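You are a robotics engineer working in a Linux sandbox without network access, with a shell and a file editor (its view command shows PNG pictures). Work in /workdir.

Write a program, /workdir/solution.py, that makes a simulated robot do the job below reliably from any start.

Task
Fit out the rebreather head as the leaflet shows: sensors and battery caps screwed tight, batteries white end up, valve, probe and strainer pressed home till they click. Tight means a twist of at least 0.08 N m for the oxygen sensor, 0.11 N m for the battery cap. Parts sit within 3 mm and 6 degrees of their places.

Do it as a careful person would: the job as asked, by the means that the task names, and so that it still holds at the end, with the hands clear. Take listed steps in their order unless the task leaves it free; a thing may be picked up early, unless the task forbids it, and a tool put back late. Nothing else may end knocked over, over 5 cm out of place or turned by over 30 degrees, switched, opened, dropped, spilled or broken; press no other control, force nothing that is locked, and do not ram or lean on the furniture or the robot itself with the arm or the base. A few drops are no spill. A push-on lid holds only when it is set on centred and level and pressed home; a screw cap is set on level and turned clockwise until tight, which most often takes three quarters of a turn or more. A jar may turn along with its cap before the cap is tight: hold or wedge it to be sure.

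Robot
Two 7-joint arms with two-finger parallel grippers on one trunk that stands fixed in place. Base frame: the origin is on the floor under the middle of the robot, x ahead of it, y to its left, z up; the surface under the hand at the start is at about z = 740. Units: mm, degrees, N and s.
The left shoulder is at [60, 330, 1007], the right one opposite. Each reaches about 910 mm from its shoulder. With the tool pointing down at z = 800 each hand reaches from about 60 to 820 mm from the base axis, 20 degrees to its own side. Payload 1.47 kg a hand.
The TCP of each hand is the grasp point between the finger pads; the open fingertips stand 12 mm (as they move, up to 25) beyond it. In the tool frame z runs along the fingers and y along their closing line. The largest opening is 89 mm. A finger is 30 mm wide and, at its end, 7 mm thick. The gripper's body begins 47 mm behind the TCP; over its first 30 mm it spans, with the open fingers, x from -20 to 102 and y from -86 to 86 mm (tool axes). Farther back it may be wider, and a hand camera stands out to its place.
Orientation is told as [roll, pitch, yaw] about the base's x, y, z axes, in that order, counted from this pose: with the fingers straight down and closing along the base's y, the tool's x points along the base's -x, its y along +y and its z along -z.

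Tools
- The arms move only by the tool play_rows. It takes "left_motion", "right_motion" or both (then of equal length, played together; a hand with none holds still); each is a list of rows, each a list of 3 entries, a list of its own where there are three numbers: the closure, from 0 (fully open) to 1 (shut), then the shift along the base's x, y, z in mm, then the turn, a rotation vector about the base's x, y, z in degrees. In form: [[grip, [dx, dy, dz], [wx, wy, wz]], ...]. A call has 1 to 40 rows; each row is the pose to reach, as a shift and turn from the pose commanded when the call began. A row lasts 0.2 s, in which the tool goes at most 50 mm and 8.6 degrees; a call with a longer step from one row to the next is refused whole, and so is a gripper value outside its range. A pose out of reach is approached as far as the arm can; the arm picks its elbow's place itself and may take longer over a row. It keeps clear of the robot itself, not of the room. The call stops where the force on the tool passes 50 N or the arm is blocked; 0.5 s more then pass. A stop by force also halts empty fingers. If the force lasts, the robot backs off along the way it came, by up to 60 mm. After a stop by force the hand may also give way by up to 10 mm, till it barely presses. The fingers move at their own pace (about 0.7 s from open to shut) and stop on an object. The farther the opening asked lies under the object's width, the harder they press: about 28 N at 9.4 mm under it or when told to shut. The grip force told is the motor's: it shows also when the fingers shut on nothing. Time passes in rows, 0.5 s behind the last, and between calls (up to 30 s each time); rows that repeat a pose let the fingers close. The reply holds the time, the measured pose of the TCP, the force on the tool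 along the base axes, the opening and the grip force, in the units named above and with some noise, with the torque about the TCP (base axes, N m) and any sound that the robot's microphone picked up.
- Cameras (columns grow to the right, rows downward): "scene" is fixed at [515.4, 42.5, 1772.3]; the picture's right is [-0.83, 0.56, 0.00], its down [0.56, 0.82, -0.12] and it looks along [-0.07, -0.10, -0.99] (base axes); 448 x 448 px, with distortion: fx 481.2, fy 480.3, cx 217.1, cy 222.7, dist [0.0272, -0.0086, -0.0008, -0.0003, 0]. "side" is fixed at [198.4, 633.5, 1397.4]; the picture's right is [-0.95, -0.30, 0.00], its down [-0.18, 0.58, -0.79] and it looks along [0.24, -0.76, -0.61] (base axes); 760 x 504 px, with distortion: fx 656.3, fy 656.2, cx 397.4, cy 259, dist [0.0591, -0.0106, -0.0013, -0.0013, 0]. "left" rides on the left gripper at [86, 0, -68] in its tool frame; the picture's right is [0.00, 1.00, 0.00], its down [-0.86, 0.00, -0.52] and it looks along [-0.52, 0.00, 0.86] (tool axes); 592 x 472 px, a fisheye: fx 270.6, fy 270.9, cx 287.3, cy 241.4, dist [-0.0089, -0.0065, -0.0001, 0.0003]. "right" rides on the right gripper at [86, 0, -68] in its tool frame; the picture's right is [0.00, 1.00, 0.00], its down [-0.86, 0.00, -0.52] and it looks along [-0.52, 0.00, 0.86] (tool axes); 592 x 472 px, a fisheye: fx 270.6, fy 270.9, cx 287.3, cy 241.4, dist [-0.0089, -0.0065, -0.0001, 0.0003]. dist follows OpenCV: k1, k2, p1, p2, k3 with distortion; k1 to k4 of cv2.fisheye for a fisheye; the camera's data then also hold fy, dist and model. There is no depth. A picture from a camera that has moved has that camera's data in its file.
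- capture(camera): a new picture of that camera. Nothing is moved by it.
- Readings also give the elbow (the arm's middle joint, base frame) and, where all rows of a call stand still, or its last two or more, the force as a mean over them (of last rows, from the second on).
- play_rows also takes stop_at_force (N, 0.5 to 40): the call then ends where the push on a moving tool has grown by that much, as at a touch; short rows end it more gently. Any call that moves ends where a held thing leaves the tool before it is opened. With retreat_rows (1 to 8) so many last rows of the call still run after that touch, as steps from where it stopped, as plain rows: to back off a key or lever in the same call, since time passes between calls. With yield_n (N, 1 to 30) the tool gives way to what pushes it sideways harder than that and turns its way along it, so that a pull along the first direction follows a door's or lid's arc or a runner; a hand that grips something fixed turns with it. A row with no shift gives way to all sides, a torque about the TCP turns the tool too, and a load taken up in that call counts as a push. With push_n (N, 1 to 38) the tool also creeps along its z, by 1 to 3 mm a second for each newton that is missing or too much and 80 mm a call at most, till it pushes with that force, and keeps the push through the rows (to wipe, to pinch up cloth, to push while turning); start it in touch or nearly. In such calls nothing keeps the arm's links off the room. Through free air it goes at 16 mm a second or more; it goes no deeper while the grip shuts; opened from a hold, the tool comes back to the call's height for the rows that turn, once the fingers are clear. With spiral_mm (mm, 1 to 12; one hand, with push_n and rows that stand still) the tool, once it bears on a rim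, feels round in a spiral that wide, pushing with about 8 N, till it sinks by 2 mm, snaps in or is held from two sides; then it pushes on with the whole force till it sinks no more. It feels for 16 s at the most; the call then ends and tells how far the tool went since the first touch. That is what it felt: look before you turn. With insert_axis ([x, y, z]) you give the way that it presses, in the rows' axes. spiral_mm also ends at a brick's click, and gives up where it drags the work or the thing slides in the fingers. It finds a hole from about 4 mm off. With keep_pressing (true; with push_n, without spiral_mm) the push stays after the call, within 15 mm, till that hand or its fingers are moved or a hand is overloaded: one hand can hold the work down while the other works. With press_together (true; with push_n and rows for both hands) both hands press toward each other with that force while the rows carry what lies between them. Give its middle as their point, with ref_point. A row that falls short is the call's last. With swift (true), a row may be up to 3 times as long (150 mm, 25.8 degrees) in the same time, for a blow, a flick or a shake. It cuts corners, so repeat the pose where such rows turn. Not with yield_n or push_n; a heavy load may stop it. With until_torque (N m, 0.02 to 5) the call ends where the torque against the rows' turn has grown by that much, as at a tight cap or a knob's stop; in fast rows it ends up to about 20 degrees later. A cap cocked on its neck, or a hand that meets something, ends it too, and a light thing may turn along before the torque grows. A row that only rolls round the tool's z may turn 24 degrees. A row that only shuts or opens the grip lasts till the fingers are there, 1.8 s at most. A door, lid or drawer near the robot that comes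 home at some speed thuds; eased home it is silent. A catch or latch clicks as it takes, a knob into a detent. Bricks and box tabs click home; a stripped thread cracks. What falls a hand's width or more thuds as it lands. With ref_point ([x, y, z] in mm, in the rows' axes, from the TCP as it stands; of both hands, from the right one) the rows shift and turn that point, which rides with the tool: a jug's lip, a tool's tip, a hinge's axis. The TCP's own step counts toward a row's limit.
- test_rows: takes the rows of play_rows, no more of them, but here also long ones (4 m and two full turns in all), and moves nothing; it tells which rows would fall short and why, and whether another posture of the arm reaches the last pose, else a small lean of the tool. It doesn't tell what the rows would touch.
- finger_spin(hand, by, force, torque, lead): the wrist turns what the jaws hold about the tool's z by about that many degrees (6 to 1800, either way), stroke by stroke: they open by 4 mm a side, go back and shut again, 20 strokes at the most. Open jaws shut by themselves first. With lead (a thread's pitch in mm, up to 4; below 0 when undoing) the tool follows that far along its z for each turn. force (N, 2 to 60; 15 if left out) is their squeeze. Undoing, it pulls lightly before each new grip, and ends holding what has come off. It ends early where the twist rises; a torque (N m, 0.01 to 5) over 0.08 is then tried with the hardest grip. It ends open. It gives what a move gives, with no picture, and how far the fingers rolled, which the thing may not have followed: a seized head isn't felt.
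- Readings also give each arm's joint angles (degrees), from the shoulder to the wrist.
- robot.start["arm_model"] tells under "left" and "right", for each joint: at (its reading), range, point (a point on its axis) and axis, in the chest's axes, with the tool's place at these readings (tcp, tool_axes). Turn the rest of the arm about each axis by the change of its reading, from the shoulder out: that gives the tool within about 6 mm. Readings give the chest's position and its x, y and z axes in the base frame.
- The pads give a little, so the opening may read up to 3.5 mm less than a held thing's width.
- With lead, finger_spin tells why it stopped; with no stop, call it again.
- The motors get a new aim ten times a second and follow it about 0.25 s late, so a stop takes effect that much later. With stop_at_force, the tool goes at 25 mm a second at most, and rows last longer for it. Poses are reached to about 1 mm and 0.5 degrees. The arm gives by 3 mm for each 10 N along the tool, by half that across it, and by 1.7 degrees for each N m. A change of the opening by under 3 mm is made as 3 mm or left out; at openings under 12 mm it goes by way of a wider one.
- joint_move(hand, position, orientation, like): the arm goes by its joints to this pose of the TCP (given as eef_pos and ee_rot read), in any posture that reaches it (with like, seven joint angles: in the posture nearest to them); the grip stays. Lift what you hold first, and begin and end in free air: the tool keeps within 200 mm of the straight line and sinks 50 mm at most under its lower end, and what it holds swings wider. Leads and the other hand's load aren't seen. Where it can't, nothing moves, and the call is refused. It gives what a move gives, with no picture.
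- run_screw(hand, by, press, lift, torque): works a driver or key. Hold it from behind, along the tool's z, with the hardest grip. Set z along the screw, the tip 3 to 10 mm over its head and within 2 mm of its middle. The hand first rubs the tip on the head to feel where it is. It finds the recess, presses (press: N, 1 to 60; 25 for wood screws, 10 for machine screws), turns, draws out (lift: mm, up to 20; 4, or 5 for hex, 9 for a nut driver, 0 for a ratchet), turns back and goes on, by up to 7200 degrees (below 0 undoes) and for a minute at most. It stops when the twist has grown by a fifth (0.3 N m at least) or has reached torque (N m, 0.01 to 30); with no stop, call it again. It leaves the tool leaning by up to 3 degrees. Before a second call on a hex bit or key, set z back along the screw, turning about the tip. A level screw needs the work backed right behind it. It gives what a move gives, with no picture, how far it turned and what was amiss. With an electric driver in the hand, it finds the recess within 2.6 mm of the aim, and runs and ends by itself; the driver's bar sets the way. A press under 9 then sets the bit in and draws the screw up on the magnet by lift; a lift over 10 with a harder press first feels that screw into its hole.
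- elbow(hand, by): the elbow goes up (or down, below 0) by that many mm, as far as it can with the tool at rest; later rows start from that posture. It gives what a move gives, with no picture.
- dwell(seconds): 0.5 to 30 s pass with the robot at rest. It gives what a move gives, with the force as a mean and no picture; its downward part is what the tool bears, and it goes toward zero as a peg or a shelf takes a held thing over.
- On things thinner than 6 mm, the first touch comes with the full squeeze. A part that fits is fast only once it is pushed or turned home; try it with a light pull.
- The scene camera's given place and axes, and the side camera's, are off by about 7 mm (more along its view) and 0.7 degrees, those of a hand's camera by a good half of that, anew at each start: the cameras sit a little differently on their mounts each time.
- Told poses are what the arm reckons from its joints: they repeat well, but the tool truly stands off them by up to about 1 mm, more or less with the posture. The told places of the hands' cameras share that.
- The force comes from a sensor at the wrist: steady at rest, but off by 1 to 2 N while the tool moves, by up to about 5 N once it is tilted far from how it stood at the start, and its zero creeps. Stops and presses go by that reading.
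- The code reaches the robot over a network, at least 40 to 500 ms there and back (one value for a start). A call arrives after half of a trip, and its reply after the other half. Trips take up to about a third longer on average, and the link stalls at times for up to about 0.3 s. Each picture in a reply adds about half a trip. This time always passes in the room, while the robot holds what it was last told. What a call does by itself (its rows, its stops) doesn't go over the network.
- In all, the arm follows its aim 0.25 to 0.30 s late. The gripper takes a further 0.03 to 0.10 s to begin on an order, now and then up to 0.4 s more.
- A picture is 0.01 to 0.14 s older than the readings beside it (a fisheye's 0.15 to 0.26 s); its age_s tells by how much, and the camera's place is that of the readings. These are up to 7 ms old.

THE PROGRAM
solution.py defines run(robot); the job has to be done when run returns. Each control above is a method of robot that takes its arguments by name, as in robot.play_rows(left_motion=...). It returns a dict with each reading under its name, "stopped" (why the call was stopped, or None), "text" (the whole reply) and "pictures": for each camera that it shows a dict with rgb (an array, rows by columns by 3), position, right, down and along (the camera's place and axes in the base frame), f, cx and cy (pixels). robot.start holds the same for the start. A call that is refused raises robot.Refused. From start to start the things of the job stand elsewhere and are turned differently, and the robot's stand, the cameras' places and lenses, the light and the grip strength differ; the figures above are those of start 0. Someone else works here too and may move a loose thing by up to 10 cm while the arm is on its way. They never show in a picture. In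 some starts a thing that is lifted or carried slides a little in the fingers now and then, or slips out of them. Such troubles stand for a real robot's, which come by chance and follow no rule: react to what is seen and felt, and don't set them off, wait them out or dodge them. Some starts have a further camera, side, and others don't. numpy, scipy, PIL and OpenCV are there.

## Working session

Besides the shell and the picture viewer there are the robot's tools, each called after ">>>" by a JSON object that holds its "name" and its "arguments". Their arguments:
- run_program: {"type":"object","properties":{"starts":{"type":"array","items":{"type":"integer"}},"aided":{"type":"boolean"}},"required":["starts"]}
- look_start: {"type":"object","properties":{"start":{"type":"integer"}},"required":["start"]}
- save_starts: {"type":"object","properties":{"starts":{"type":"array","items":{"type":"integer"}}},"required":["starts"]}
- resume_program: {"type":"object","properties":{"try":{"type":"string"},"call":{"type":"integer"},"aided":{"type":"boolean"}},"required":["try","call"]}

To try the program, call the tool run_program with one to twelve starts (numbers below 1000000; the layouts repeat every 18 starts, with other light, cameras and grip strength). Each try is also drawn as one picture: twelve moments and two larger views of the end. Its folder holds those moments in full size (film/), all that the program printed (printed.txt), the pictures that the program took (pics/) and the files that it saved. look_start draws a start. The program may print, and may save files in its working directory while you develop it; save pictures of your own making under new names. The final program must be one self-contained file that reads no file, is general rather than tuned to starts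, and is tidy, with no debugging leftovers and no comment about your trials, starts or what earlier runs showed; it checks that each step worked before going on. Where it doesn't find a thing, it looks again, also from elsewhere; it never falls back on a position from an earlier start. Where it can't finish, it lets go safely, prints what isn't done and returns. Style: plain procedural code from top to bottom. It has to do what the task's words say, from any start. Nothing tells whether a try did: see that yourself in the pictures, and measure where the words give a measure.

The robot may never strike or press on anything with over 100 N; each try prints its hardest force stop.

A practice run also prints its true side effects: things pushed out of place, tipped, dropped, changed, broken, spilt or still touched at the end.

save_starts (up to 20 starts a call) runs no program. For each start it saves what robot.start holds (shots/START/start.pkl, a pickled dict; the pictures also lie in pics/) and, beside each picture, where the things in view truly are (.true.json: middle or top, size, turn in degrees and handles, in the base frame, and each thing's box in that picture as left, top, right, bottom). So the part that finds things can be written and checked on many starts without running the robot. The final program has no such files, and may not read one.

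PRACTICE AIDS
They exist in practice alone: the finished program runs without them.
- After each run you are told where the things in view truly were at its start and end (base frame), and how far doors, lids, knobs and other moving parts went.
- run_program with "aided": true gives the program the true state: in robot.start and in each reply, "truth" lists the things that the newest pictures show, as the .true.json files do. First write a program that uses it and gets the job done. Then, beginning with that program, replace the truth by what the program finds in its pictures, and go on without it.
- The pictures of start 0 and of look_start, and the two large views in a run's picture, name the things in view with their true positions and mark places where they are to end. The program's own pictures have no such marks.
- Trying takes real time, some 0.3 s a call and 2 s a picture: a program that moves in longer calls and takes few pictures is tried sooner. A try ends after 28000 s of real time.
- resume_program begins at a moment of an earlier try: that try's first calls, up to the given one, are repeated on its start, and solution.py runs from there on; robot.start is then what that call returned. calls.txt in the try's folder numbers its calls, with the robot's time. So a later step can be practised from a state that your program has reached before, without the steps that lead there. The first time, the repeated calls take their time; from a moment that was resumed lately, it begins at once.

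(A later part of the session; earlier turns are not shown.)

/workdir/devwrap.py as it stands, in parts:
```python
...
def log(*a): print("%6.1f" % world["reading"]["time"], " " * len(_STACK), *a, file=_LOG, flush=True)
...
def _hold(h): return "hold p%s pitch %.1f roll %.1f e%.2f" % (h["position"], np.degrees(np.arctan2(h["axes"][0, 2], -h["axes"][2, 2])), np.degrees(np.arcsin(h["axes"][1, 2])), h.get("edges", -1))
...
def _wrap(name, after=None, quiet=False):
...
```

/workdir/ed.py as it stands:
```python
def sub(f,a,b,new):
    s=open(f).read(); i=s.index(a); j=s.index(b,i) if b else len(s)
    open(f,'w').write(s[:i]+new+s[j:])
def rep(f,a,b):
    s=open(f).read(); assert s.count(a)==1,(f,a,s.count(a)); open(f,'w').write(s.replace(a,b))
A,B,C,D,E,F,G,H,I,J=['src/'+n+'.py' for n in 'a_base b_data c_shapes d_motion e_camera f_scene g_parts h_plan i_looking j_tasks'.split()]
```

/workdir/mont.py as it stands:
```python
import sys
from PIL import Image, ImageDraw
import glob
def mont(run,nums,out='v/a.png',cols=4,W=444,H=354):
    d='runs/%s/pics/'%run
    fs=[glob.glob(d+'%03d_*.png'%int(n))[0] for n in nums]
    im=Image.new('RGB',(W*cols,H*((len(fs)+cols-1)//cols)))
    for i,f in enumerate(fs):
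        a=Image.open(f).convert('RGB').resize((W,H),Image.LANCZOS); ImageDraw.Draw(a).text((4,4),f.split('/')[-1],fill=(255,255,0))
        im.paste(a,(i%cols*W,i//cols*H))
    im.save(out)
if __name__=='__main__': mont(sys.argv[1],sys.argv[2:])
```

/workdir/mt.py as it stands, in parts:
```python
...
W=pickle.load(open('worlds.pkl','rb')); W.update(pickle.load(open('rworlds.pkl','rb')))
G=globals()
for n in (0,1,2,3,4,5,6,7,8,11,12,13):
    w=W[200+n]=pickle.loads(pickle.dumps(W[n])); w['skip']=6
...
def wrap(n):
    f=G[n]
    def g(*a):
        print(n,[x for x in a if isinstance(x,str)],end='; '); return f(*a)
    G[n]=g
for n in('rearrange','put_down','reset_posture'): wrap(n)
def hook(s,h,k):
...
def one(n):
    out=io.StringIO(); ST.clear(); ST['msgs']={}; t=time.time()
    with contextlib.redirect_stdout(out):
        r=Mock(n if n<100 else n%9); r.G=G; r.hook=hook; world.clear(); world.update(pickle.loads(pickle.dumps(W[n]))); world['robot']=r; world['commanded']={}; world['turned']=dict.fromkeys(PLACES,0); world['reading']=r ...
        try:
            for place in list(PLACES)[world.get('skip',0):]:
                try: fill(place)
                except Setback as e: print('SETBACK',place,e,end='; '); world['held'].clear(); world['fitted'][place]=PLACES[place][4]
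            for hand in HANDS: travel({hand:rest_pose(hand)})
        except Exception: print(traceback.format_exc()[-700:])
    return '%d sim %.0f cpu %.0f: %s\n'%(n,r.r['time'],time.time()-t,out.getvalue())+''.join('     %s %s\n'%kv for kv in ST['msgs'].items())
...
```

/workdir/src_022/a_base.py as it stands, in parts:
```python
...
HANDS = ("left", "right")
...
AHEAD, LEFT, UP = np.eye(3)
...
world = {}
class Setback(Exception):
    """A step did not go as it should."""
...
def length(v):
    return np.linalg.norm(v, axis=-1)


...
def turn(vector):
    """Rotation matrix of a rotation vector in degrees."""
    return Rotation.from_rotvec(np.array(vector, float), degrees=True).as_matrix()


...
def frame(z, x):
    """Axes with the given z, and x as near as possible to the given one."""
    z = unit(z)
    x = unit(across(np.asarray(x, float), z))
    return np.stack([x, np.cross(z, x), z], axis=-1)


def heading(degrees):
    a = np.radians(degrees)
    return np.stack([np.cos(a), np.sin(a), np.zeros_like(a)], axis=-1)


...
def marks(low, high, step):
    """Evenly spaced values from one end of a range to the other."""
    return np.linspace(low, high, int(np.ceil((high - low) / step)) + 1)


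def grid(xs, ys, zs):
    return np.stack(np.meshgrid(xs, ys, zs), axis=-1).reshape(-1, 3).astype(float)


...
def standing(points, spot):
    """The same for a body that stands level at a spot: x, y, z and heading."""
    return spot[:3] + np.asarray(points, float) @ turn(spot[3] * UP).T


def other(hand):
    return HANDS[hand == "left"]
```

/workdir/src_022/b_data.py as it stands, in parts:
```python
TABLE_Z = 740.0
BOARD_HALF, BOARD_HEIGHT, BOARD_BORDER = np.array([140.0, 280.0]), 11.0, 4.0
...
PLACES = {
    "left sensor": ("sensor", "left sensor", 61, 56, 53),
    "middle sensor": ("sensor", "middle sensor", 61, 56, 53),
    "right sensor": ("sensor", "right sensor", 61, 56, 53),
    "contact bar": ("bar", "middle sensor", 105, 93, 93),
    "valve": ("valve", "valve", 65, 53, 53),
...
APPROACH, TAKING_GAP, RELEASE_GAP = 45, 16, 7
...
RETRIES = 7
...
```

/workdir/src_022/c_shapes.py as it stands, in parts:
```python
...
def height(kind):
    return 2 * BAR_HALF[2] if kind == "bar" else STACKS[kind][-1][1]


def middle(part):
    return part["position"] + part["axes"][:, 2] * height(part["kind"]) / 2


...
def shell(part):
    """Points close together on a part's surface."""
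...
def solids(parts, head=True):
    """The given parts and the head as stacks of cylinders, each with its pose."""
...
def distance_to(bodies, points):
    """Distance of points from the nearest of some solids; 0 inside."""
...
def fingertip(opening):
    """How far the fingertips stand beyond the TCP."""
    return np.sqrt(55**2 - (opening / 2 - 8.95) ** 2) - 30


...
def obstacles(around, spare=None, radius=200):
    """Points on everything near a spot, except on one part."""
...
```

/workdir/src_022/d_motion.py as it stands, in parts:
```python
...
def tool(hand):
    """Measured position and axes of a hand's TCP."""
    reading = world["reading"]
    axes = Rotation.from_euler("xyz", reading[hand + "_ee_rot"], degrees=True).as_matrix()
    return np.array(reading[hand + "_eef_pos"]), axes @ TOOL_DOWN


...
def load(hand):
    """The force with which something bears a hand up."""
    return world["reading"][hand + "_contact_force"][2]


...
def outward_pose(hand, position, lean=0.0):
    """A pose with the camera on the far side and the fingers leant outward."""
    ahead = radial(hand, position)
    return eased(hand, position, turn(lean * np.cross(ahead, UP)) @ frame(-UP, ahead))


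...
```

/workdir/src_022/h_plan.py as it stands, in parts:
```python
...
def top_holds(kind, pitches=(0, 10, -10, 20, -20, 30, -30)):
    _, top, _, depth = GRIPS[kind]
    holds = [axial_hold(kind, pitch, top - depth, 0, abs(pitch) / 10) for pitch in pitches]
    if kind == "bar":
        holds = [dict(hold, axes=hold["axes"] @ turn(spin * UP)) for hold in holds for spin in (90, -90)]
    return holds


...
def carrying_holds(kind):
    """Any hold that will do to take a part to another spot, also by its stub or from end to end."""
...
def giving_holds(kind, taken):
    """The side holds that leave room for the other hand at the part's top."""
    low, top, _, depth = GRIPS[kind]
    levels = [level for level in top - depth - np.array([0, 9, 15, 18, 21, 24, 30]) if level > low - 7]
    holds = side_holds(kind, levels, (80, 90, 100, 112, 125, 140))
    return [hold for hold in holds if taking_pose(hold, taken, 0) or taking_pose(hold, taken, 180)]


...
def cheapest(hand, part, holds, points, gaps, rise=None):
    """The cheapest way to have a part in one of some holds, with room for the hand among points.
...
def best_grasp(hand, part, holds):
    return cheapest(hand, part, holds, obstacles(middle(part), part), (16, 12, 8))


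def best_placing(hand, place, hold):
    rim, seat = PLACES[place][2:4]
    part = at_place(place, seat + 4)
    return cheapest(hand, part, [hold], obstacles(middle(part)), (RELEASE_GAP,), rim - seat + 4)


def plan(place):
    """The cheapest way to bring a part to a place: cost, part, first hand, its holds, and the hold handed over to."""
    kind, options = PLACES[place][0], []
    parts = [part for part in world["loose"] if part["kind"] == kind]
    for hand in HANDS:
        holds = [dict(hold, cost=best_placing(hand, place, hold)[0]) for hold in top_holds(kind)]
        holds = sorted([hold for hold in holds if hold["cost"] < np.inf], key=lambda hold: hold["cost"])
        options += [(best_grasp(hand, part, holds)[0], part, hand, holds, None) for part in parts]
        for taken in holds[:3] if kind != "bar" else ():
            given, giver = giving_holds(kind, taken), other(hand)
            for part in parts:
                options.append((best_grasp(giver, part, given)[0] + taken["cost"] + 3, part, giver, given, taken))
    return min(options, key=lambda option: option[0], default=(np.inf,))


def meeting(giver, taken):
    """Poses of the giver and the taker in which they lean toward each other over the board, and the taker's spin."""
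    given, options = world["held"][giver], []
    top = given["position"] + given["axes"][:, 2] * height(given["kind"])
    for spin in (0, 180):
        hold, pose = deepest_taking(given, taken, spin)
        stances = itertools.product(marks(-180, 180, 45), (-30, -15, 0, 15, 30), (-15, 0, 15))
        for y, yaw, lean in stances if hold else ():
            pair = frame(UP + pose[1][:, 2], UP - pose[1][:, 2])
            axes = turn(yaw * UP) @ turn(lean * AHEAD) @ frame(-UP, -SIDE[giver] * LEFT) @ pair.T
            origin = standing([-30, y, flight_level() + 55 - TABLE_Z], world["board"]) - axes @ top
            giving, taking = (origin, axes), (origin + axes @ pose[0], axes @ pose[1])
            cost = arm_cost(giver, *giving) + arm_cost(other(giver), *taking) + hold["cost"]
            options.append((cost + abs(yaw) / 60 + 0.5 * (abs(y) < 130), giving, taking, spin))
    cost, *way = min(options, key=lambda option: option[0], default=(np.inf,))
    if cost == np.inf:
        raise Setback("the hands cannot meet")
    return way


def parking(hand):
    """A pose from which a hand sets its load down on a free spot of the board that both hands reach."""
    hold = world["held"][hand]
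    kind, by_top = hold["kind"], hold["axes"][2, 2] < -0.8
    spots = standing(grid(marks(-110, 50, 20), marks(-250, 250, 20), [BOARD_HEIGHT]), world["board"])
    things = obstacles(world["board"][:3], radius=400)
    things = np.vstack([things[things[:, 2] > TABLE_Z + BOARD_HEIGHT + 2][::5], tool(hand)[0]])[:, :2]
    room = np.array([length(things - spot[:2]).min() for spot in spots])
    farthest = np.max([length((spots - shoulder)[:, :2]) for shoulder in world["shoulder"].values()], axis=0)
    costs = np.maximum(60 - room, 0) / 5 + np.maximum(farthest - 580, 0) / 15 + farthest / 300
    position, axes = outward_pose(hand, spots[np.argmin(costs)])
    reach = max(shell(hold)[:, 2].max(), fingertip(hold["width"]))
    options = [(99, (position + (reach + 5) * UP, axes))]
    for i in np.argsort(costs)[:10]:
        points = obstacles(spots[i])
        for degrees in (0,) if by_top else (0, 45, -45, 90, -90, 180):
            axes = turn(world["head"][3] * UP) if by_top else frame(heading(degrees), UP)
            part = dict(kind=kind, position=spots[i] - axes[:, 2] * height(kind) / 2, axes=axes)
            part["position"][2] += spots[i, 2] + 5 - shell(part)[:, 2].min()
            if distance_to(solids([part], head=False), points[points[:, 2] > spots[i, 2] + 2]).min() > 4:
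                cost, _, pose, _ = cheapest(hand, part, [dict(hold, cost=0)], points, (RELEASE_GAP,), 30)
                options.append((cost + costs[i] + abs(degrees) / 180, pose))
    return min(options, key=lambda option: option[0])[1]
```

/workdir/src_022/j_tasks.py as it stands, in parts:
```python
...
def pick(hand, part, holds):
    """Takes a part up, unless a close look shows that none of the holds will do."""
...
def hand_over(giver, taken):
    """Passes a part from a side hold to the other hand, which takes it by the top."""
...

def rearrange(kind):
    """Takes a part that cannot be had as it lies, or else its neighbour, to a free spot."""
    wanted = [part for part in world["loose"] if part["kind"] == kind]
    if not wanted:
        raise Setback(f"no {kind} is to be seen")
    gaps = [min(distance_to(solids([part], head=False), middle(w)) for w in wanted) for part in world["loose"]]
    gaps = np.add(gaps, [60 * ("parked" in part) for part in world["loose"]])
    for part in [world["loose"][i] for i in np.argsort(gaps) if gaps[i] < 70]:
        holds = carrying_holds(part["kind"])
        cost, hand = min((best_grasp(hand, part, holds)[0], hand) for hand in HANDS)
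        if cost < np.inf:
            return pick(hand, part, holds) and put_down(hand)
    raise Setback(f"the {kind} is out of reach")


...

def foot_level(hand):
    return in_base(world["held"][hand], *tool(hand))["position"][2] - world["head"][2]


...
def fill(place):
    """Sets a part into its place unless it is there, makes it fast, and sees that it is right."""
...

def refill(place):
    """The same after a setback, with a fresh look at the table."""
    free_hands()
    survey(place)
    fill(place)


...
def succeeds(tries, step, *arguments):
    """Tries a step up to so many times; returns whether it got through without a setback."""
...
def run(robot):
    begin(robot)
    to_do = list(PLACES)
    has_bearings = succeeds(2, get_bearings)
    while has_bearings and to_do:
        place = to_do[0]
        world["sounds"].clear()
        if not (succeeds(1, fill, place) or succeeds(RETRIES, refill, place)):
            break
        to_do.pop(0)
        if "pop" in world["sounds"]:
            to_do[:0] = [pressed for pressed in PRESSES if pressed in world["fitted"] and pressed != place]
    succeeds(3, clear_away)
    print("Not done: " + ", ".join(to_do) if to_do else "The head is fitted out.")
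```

```bash
cd /workdir && python3 - <<'P'
from ed import *
sub(H,'def plan(place):','def meeting(','''def ways_to(place):
    """The ways to bring a part to a place: a cost, the first hand, its holds, and the hold that is handed over to."""
    kind, ways = PLACES[place][0], []
    for hand in HANDS:
        holds = [dict(hold, cost=best_placing(hand, place, hold)[0]) for hold in top_holds(kind)]
        holds = sorted([hold for hold in holds if hold["cost"] < np.inf], key=lambda hold: hold["cost"])
        ways.append((0, hand, holds, None))
        for taken in holds[:3] if kind != "bar" else ():
            ways.append((taken["cost"] + 3, other(hand), giving_holds(kind, taken), taken))
    return ways


def plan(parts, ways):
    """The cheapest of some ways for one of some parts: its whole cost, the part, and the rest of the way."""
    best = (np.inf,)
    for (cost, hand, holds, taken), part in itertools.product(sorted(ways, key=lambda way: way[0]), parts):
        cost += best_grasp(hand, part, holds)[0] if cost < best[0] else 0
        if cost < best[0]:
            best = (cost, part, hand, holds, taken)
    return best


''')
sub(H,'def parking(hand):',None,'''def free_spots(hand):
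    """Spots on the board, each with a cost for its lack of room and its distance; tall things need a wider berth."""
    spots = standing(grid(marks(-110, 70, 20), marks(-250, 250, 20), [BOARD_HEIGHT]), world["board"])
    things = obstacles(world["board"][:3], radius=400)
    things = np.vstack([things[things[:, 2] > TABLE_Z + BOARD_HEIGHT + 2][::5], tool(hand)[0]])
    room = np.array([(length((things - spot)[:, :2]) - 0.4 * (things[:, 2] - spot[2])).min() for spot in spots])
    costs = np.maximum(55 - room, 0) / 5 + length((spots - world["shoulder"][hand])[:, :2]) / 300
    found = []
    for i in np.argsort(costs):
        if len(found) < 12 and all(length(spots[i] - spot) > 35 for _, spot in found):
            found.append((costs[i], spots[i]))
    return found


def settings_down(hand, spot):
    """The ways in which a hand can set its load down at a spot: a cost, the part as it is left, and the hand's pose."""
    hold, points = world["held"][hand], obstacles(spot)
    kind, by_top = hold["kind"], hold["axes"][2, 2] < -0.8
    for degrees in (0,) if by_top else (0, 45, -45, 90, -90, 135, -135, 180):
        axes = turn(world["head"][3] * UP) if by_top else frame(heading(degrees), UP)
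        part = dict(kind=kind, position=spot - axes[:, 2] * height(kind) / 2, axes=axes)
        part["position"][2] += spot[2] + 5 - shell(part)[:, 2].min()
        if distance_to(solids([part], head=False), points[points[:, 2] > spot[2] + 2]).min() > 4:
            cost, _, pose, _ = cheapest(hand, part, [dict(hold, cost=0)], points, (RELEASE_GAP,), 30)
            if cost < np.inf:
                yield cost + abs(degrees) / 180, dict(part, position=part["position"] - 5 * UP), pose


def parking(hand):
    """A pose from which a hand sets its load down on a free spot, such that it can be fetched from there."""
    hold, spots = world["held"][hand], free_spots(hand)
    places = [place for place in PLACES if PLACES[place][0] == hold["kind"]]
    ways = ways_to(min(places, key=lambda place: place in world["fitted"]))
    options = [(cost + more, *rest) for cost, spot in spots for more, *rest in settings_down(hand, spot)]
    position, axes = outward_pose(hand, spots[0][1])
    best = (np.inf, (position + (max(shell(hold)[:, 2].max(), fingertip(hold["width"])) + 5) * UP, axes))
    for cost, part, pose in sorted(options, key=lambda option: option[0]):
        cost += min(plan([part], ways)[0], 30) if cost + 6 < best[0] else np.inf
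        if cost < best[0]:
            best = (cost, pose)
    return best[1]
''')
sub(J,'def rearrange(kind):','def foot_level(','''def carry_off(part):
    """Takes a part to a free spot; returns whether a hand could get at it."""
    holds = carrying_holds(part["kind"])
    cost, hand = min((best_grasp(hand, part, holds)[0], hand) for hand in HANDS)
    if cost < np.inf and pick(hand, part, holds):
        put_down(hand)
    return cost < np.inf


def secure():
    """A part that lies aslant over an edge may roll away, so it is laid on the board at once."""
    for part in world["loose"]:
        if 0.25 < abs(part["axes"][2, 2]) < 0.75:
            carry_off(part)


def rearrange(wanted):
    """Takes one of some parts that cannot be had as they lie, or else a neighbour, to a free spot."""
    gaps = [min(distance_to(solids([part], head=False), middle(w)) for w in wanted) for part in world["loose"]]
    gaps = np.add(gaps, [60 * ("parked" in part) for part in world["loose"]])
    if not any(carry_off(part) for part in [world["loose"][i] for i in np.argsort(gaps) if gaps[i] < 70]):
        raise Setback(f"the {wanted[0]['kind']} is out of reach")


def fetch(place):
    """Brings a part for a place into a hand that can set it in; returns that hand."""
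    kind = PLACES[place][0]
    for _ in range(5):
        wanted = [part for part in world["loose"] if part["kind"] == kind]
        if not wanted:
            raise Setback(f"no {kind} is to be seen")
        cost, *way = plan(wanted, ways_to(place))
        if cost == np.inf:
            rearrange(wanted)
            continue
        part, hand, holds, taken = way
        if pick(hand, part, holds):
            return hand_over(hand, taken) if taken else hand
    raise Setback(f"no {kind} can be taken")


''')
rep(J,'''def refill(place):
    """The same after a setback, with a fresh look at the table."""''','''def first_try(place):
    secure()
    fill(place)


def further_try(place):
    """After a setback, the table is looked over anew."""''')
rep(J,'succeeds(1, fill, place) or succeeds(RETRIES, refill, place)','succeeds(1, first_try, place) or succeeds(RETRIES, further_try, place)')
P
python3 - <<'P'
s=open('/workdir/mt.py').read()
s=s.replace("try: fill(place)","try: first_try(place)").replace("G=globals()","G=globals()\nW.update({400+k:w for k,w in pickle.load(open('real_worlds.pkl','rb')).items()})",1)
s=s.replace("for n in('rearrange','put_down','reset_posture'): wrap(n)","""for n in('rearrange','reset_posture'): wrap(n)
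_put=put_down
def put_down(h):
    t=time.time(); _put(h); p=world['loose'][-1]; print('put',h,p['kind'],(middle(p)-world['board'][:3])[:2].round().tolist(),'%.1fs'%(time.time()-t),end='; ')""")
open('/workdir/mt.py','w').write(s)
P
python3 -c "
import pickle
w=pickle.load(open('/workdir/real_worlds.pkl','rb'))[17]; print(w.keys(), w['fitted'], w['held'])"
timeout 570 python3 mt.py "[417,408,409,416,412,402]"
```

```text
dict_keys(['sounds', 'loose', 'failed', 'fitted', 'held', 'grip', 'commanded', 'shoulder', 'mount', 'calibration', 'gain', 'head', 'board', 'leaflet']) {} {}
417 sim 1029 cpu 48: put right sensor [-110.0, 70.0] 3.5s; rearrange []; put right probe [-110.0, 70.0] 2.4s; 
     ('reach', 'right', ('carry_off', 'pick', 'inspect', 'look_around', 'travel')) [433.0, 177.0, 77.0]
408 sim 954 cpu 41: rearrange []; put left probe [69.0, 250.0] 2.1s; 
     ('reach', 'right', ('fetch', 'pick', 'inspect', 'look_around', 'travel')) [433.0, 177.0, 77.0]
409 sim 1028 cpu 47: put right sensor [-10.0, -230.0] 3.1s; 
416 sim 1003 cpu 53: put right sensor [70.0, -170.0] 3.7s; rearrange []; put right valve [70.0, -170.0] 3.0s; 
412 sim 972 cpu 52: 
402 sim 991 cpu 43: rearrange []; put left probe [70.0, 150.0] 2.6s; 
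```

```bash
cd /workdir && python3 - <<'P'
from ed import *
sub(H,'def free_spots(hand):','    found = []\n','''def free_spots(hand):
    """Spots on the board, each with a cost for its lack of room and its distance; tall things need a wider berth."""
    spots = grid(marks(-110, 70, 20), marks(-250, 250, 20), [BOARD_HEIGHT])
    inside, spots = (BOARD_HALF - abs(spots[:, :2])).min(axis=1), standing(spots, world["board"])
    things = obstacles(world["board"][:3], radius=400)
    things = np.vstack([things[things[:, 2] > TABLE_Z + BOARD_HEIGHT + 2][::5], tool(hand)[0]])
    room = np.array([(length((things - spot)[:, :2]) - 0.4 * (things[:, 2] - spot[2])).min() for spot in spots])
    carry, reach = (length((spots - start)[:, :2]) for start in (tool(hand)[0], world["shoulder"][hand]))
    costs = np.maximum(55 - room, 0) / 5 + np.maximum(55 - inside, 0) / 10 + carry / 200
    costs += np.maximum(reach - 620, 0) / 30
''')
P
timeout 280 python3 mt.py "[417,408,409,416]"; timeout 280 python3 u55.py "[('probe',r,y,None) for r in (98,104,110,116,122,130,140) for y in (0,30,60,90,120,150)]"
```

```text
417 sim 1029 cpu 42: put right sensor [-110.0, 70.0] 2.7s; rearrange []; put right probe [-110.0, 70.0] 2.9s; 
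     ('reach', 'right', ('carry_off', 'pick', 'inspect', 'look_around', 'travel')) [433.0, 177.0, 77.0]
408 sim 954 cpu 38: rearrange []; put left probe [69.0, 250.0] 2.3s; 
     ('reach', 'right', ('fetch', 'pick', 'inspect', 'look_around', 'travel')) [433.0, 177.0, 77.0]
409 sim 1028 cpu 42: put right sensor [-10.0, -210.0] 2.8s; 
416 sim 1003 cpu 42: put right sensor [70.0, -170.0] 2.6s; rearrange []; put right valve [70.0, -170.0] 2.7s; 
probe r98 yaw   0 stage None |                     |
probe r98 yaw  30 stage None |                     |
probe r98 yaw  60 stage None |                     |
probe r98 yaw  90 stage None |XXXX.XXXX...XXXX.XX..|
probe r98 yaw 120 stage None |                     |
probe r98 yaw 150 stage None |                     |
probe r104 yaw   0 stage None |                     |
probe r104 yaw  30 stage None |                     |
probe r104 yaw  60 stage None |XXXXXXX...XXXX.XXX..X|
probe r104 yaw  90 stage None |X.....XX.....XX......|
probe r104 yaw 120 stage None |                     |
probe r104 yaw 150 stage None |                     |
probe r110 yaw   0 stage None |                     |
probe r110 yaw  30 stage None |X....................|
probe r110 yaw  60 stage None |XX.XXXX....XXX..XX...|
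probe r110 yaw  90 stage None |X....................|
probe r110 yaw 120 stage None |XX.....XX.....XX....X|
probe r110 yaw 150 stage None |                     |
probe r116 yaw   0 stage None |X....................|
probe r116 yaw  30 stage None |X...................X|
probe r116 yaw  60 stage None |XX..............X....|
probe r116 yaw  90 stage None |X....................|
probe r116 yaw 120 stage None |X....................|
probe r116 yaw 150 stage None |XX...................|
probe r122 yaw   0 stage None |X....................|
probe r122 yaw  30 stage None |X....................|
probe r122 yaw  60 stage None |X.....X..............|
probe r122 yaw  90 stage None |X....................|
probe r122 yaw 120 stage None |X.............X......|
probe r122 yaw 150 stage None |XX.....X.............|
probe r130 yaw   0 stage None |X...... .............|
probe r130 yaw  30 stage None |X....................|
probe r130 yaw  60 stage None |X.....X..............|
probe r130 yaw  90 stage None |.....................|
probe r130 yaw 120 stage None |..............X......|
probe r130 yaw 150 stage None |.....................|
probe r140 yaw   0 stage None |....... ..... .......|
probe r140 yaw  30 stage None |....... ..... .......|
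probe r140 yaw  60 stage None |X............X.......|
probe r140 yaw  90 stage None |.....................|
probe r140 yaw 120 stage None |.......X......X.....X|
probe r140 yaw 150 stage None |....... .............|
```

```bash
cd /workdir && cat devwrap.py; cat lg.sh
```

```text
# ---- development wrapper ----
import os, pickle, time, traceback
np.set_printoptions(suppress=True, precision=1, linewidth=200)
_LOG = open("log.txt", "w"); _VIEWS = []; _STACK = []
_START = int(os.path.basename(os.getcwd()).split("start")[-1]) if "start" in os.path.basename(os.getcwd()) else -1
_NAMES={'oxygen sensor':'sensor','battery':'battery','battery cap':'cap','centre tube':'tube','solenoid valve':'valve','temperature probe':'probe','strainer cap':'strainer','water trap sleeve':'sleeve','sensor contact bar':'bar','rebreather head':'head'}
_TRUTH = [[]]
def log(*a): print("%6.1f" % world["reading"]["time"], " " * len(_STACK), *a, file=_LOG, flush=True)
def _things(T): return (T["things"] if isinstance(T, dict) else T) or []
def _err(part):
    c = middle(part); ts = [t for t in _TRUTH[0] if _NAMES.get(t["name"]) == part["kind"]]
    if not ts: return "-"
    t = min(ts, key=lambda t: length(c - t["centre"]))
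    return "err %s tilt %.1f/%s" % (c - t["centre"], angle(part["axes"][:, 2], UP), t["tilt"])
def _desc(p): return "%s c%s a%s e%.2f c%.2f %s" % (p["kind"], middle(p), np.round(p["axes"][:, 2], 2).tolist(), p.get("edges", -1), p.get("colour", -1), _err(p))
def _hold(h): return "hold p%s pitch %.1f roll %.1f e%.2f" % (h["position"], np.degrees(np.arctan2(h["axes"][0, 2], -h["axes"][2, 2])), np.degrees(np.arcsin(h["axes"][1, 2])), h.get("edges", -1))
_send = send
def send(control, **k):
    r = _send(control, **k)
    hands = [h for h in HANDS if h + "_motion" in k or k.get("hand") == h]
    opts = {a: b for a, b in k.items() if not a.endswith("motion") and a not in ("hand", "insert_axis")}
    extra = [l[:110] for l in r["text"].split("\n") if l and not l.startswith(("stopped", "left_", "right_", "time", "chest", "left joints", "right joints", "truth"))]
    for h in hands:
        log(".", control[:6], h[0], len(k.get(h + "_motion", [])), opts or "", r[h + "_eef_pos"], r[h + "_ee_rot"], "F", r[h + "_contact_force"], "w", r[h + "_gripper_width"],
            ("J", [round(j) for j in r[h + "_joint angles"]], np.round(arm_strain(h, *tool(h)))) if k.get("swift") or control != "play_rows" else "",
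            ("foot %.1f %s" % (foot_level(h), _off(h))) if h in world["held"] and not k.get("swift") else "", (r["stopped"] or "")[:90], extra or "")
    return r
def look(hand):
    reply = world["robot"].capture(camera=hand); listen(reply)
    view = make_view(hand, reply["pictures"][hand])
    if reply.get("truth"): _TRUTH[0] = _things(reply["truth"])
    keep = {k: v for k, v in view.items() if k not in ("image", "maps", "rgb")}
    keep.update(png=cv2.imencode(".png", view["rgb"])[1], truth=_TRUTH[0], stack=list(_STACK), time=world["reading"]["time"], tools={h: tool(h) for h in HANDS}, widths={h: width(h) for h in HANDS},
        world=pickle.loads(pickle.dumps({k: v for k, v in world.items() if k not in ("robot", "reading")})))
    _VIEWS.append(0); log("look", hand[0], "#%d" % (len(_VIEWS) - 1))
    with open("views.pkl", "ab") as f: pickle.dump(keep, f)
    return view
def _wrap(name, after=None, quiet=False):
    f = globals()[name]
    def g(*a, **k):
        if not quiet: log(">", name, [x for x in a if isinstance(x, str)])
        _STACK.append(name); t = time.process_time()
        try: r = f(*a, **k)
        except Setback as e:
            _STACK.pop(); log("!", name, e); raise
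        _STACK.pop()
        if after: log("<", name, "cpu %.1f" % (time.process_time() - t), after(r, *a))
        return r
    globals()[name] = g
def _head():
    t = [t for t in _TRUTH[0] if t["name"] == "rebreather head"]
    return "head %s true %s" % (world["head"], (t[0]["centre"], t[0]["yaw"]) if t else "")
for _n in ("get_bearings", "survey", "pick", "hand_over", "put_down", "rearrange", "set_in", "screw_tight", "press_home", "fill", "reset_posture", "close_on"): _wrap(_n)
_wrap("find_sockets", lambda r, *a: (r, _head()), True)
_wrap("calibrate", lambda r, h, v: (round(r, 2), np.round(world["calibration"][h], 2).tolist(), _head()), True)
_wrap("find_board", lambda r, *a: world["board"], True)
_wrap("find_leaflet", lambda r, *a: world["leaflet"], True)
_wrap("find_loose_parts", lambda r, *a: "".join("\n            " + _desc(p) for p in world["loose"]), True)
_wrap("fit_head", lambda r, *a: (round(r, 2), _head()), True)
_wrap("inspect", lambda r, h, p, pose: _desc(p), True)
_wrap("follow_side_hold", lambda r, h, v: (_hold(world["held"][h]), _err(in_base(world["held"][h], *tool(h)))), True)
_wrap("follow_top_hold", lambda r, v: (_hold(world["held"][v["hand"]]), _err(in_base(world["held"][v["hand"]], *v["tool"]))), True)
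_wrap("feel_for_hole", lambda r, h, p: _hold(world["held"][h]), True)
def _off(h):
    p = in_base(world["held"][h], *tool(h))["position"]
    d = min((p - at_place(q, 0)["position"] for q in PLACES if PLACES[q][0] == world["held"][h]["kind"]), key=lambda d: length(d[:2]))
    return str((d * [1, 1, 0] @ tool(h)[1])[:2]) if length(d[:2]) < 12 else ""
_wrap("plan", lambda r, *a: (round(r[0], 1), (r[2], middle(r[1]), r[4] and _hold(r[4])) if len(r) > 1 else ""), True)
_wrap("seen_in_place", lambda r, *a: (a[0], r), True)
_close = close_on
def close_on(hand, hold, pose):
    log("grasp", _hold(hold), "lean %.0f" % angle(pose[1][:, 2], -UP)); return _close(hand, hold, pose)
_run = run
def run(robot):
    if robot.start.get("truth"): _TRUTH[0] = _things(robot.start["truth"])
    try: (globals().get("dev_run") or _run)(robot)
    except Exception:
        traceback.print_exc(file=_LOG); _LOG.flush(); print(traceback.format_exc()[-400:])
    log("END", world["fitted"], "rss", __import__("resource").getrusage(0).ru_maxrss // 1024)
#!/bin/bash
# lg.sh run start from to : compact log between sim times
awk -v a=$3 -v b=$4 '{t=$1+0} t>=a && t<=b && $1 ~ /^[0-9]/' runs/$1_start$2/log.txt | sed -E "s/np.float(64|32)//g; s/\('J'.*\]\)\)//; s/stopped in row ([0-9]+) \((left|right) hand\): the force on the tool changed.*/STOP\1/; s/ true \(.*//; s/cpu [0-9.]+//; s/play_r //; s/'//g; s/ +/ /g" | grep -v " look [lr] #X" | cut -c1-${5:-190}
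```

```bash
cd /workdir && python3 - <<'P'
s=open('devwrap.py').read()
s=s.replace('"reset_posture", "close_on"): _wrap(_n)','"reset_posture", "close_on", "carry_off"): _wrap(_n)')
s=s.replace('''_wrap("plan", lambda r, *a: (round(r[0], 1), (r[2], middle(r[1]), r[4] and _hold(r[4])) if len(r) > 1 else ""), True)''',
'''_plan = plan
def plan(parts, ways):
    r = _plan(parts, ways)
    if "put_down" not in _STACK: log("< plan", round(r[0], 1), (r[2], middle(r[1]), r[4] and _hold(r[4])) if len(r) > 1 else "")
    return r''')
open('devwrap.py','w').write(s)
P
grep -n "^def look\b\|^def look(" -A8 src/e_camera.py; ./build.sh devwrap.py
```

```text
20:def look(hand):
21-    reply = world["robot"].capture(camera=hand)
22-    listen(reply)
23-    return make_view(hand, reply["pictures"][hand])
24-
25-
26-def project(view, points):
27-    local = (points - view["eye"]) @ view["axes"]
28-    x, y, z = local[..., 0], local[..., 1], local[..., 2]
2171 solution.py
```

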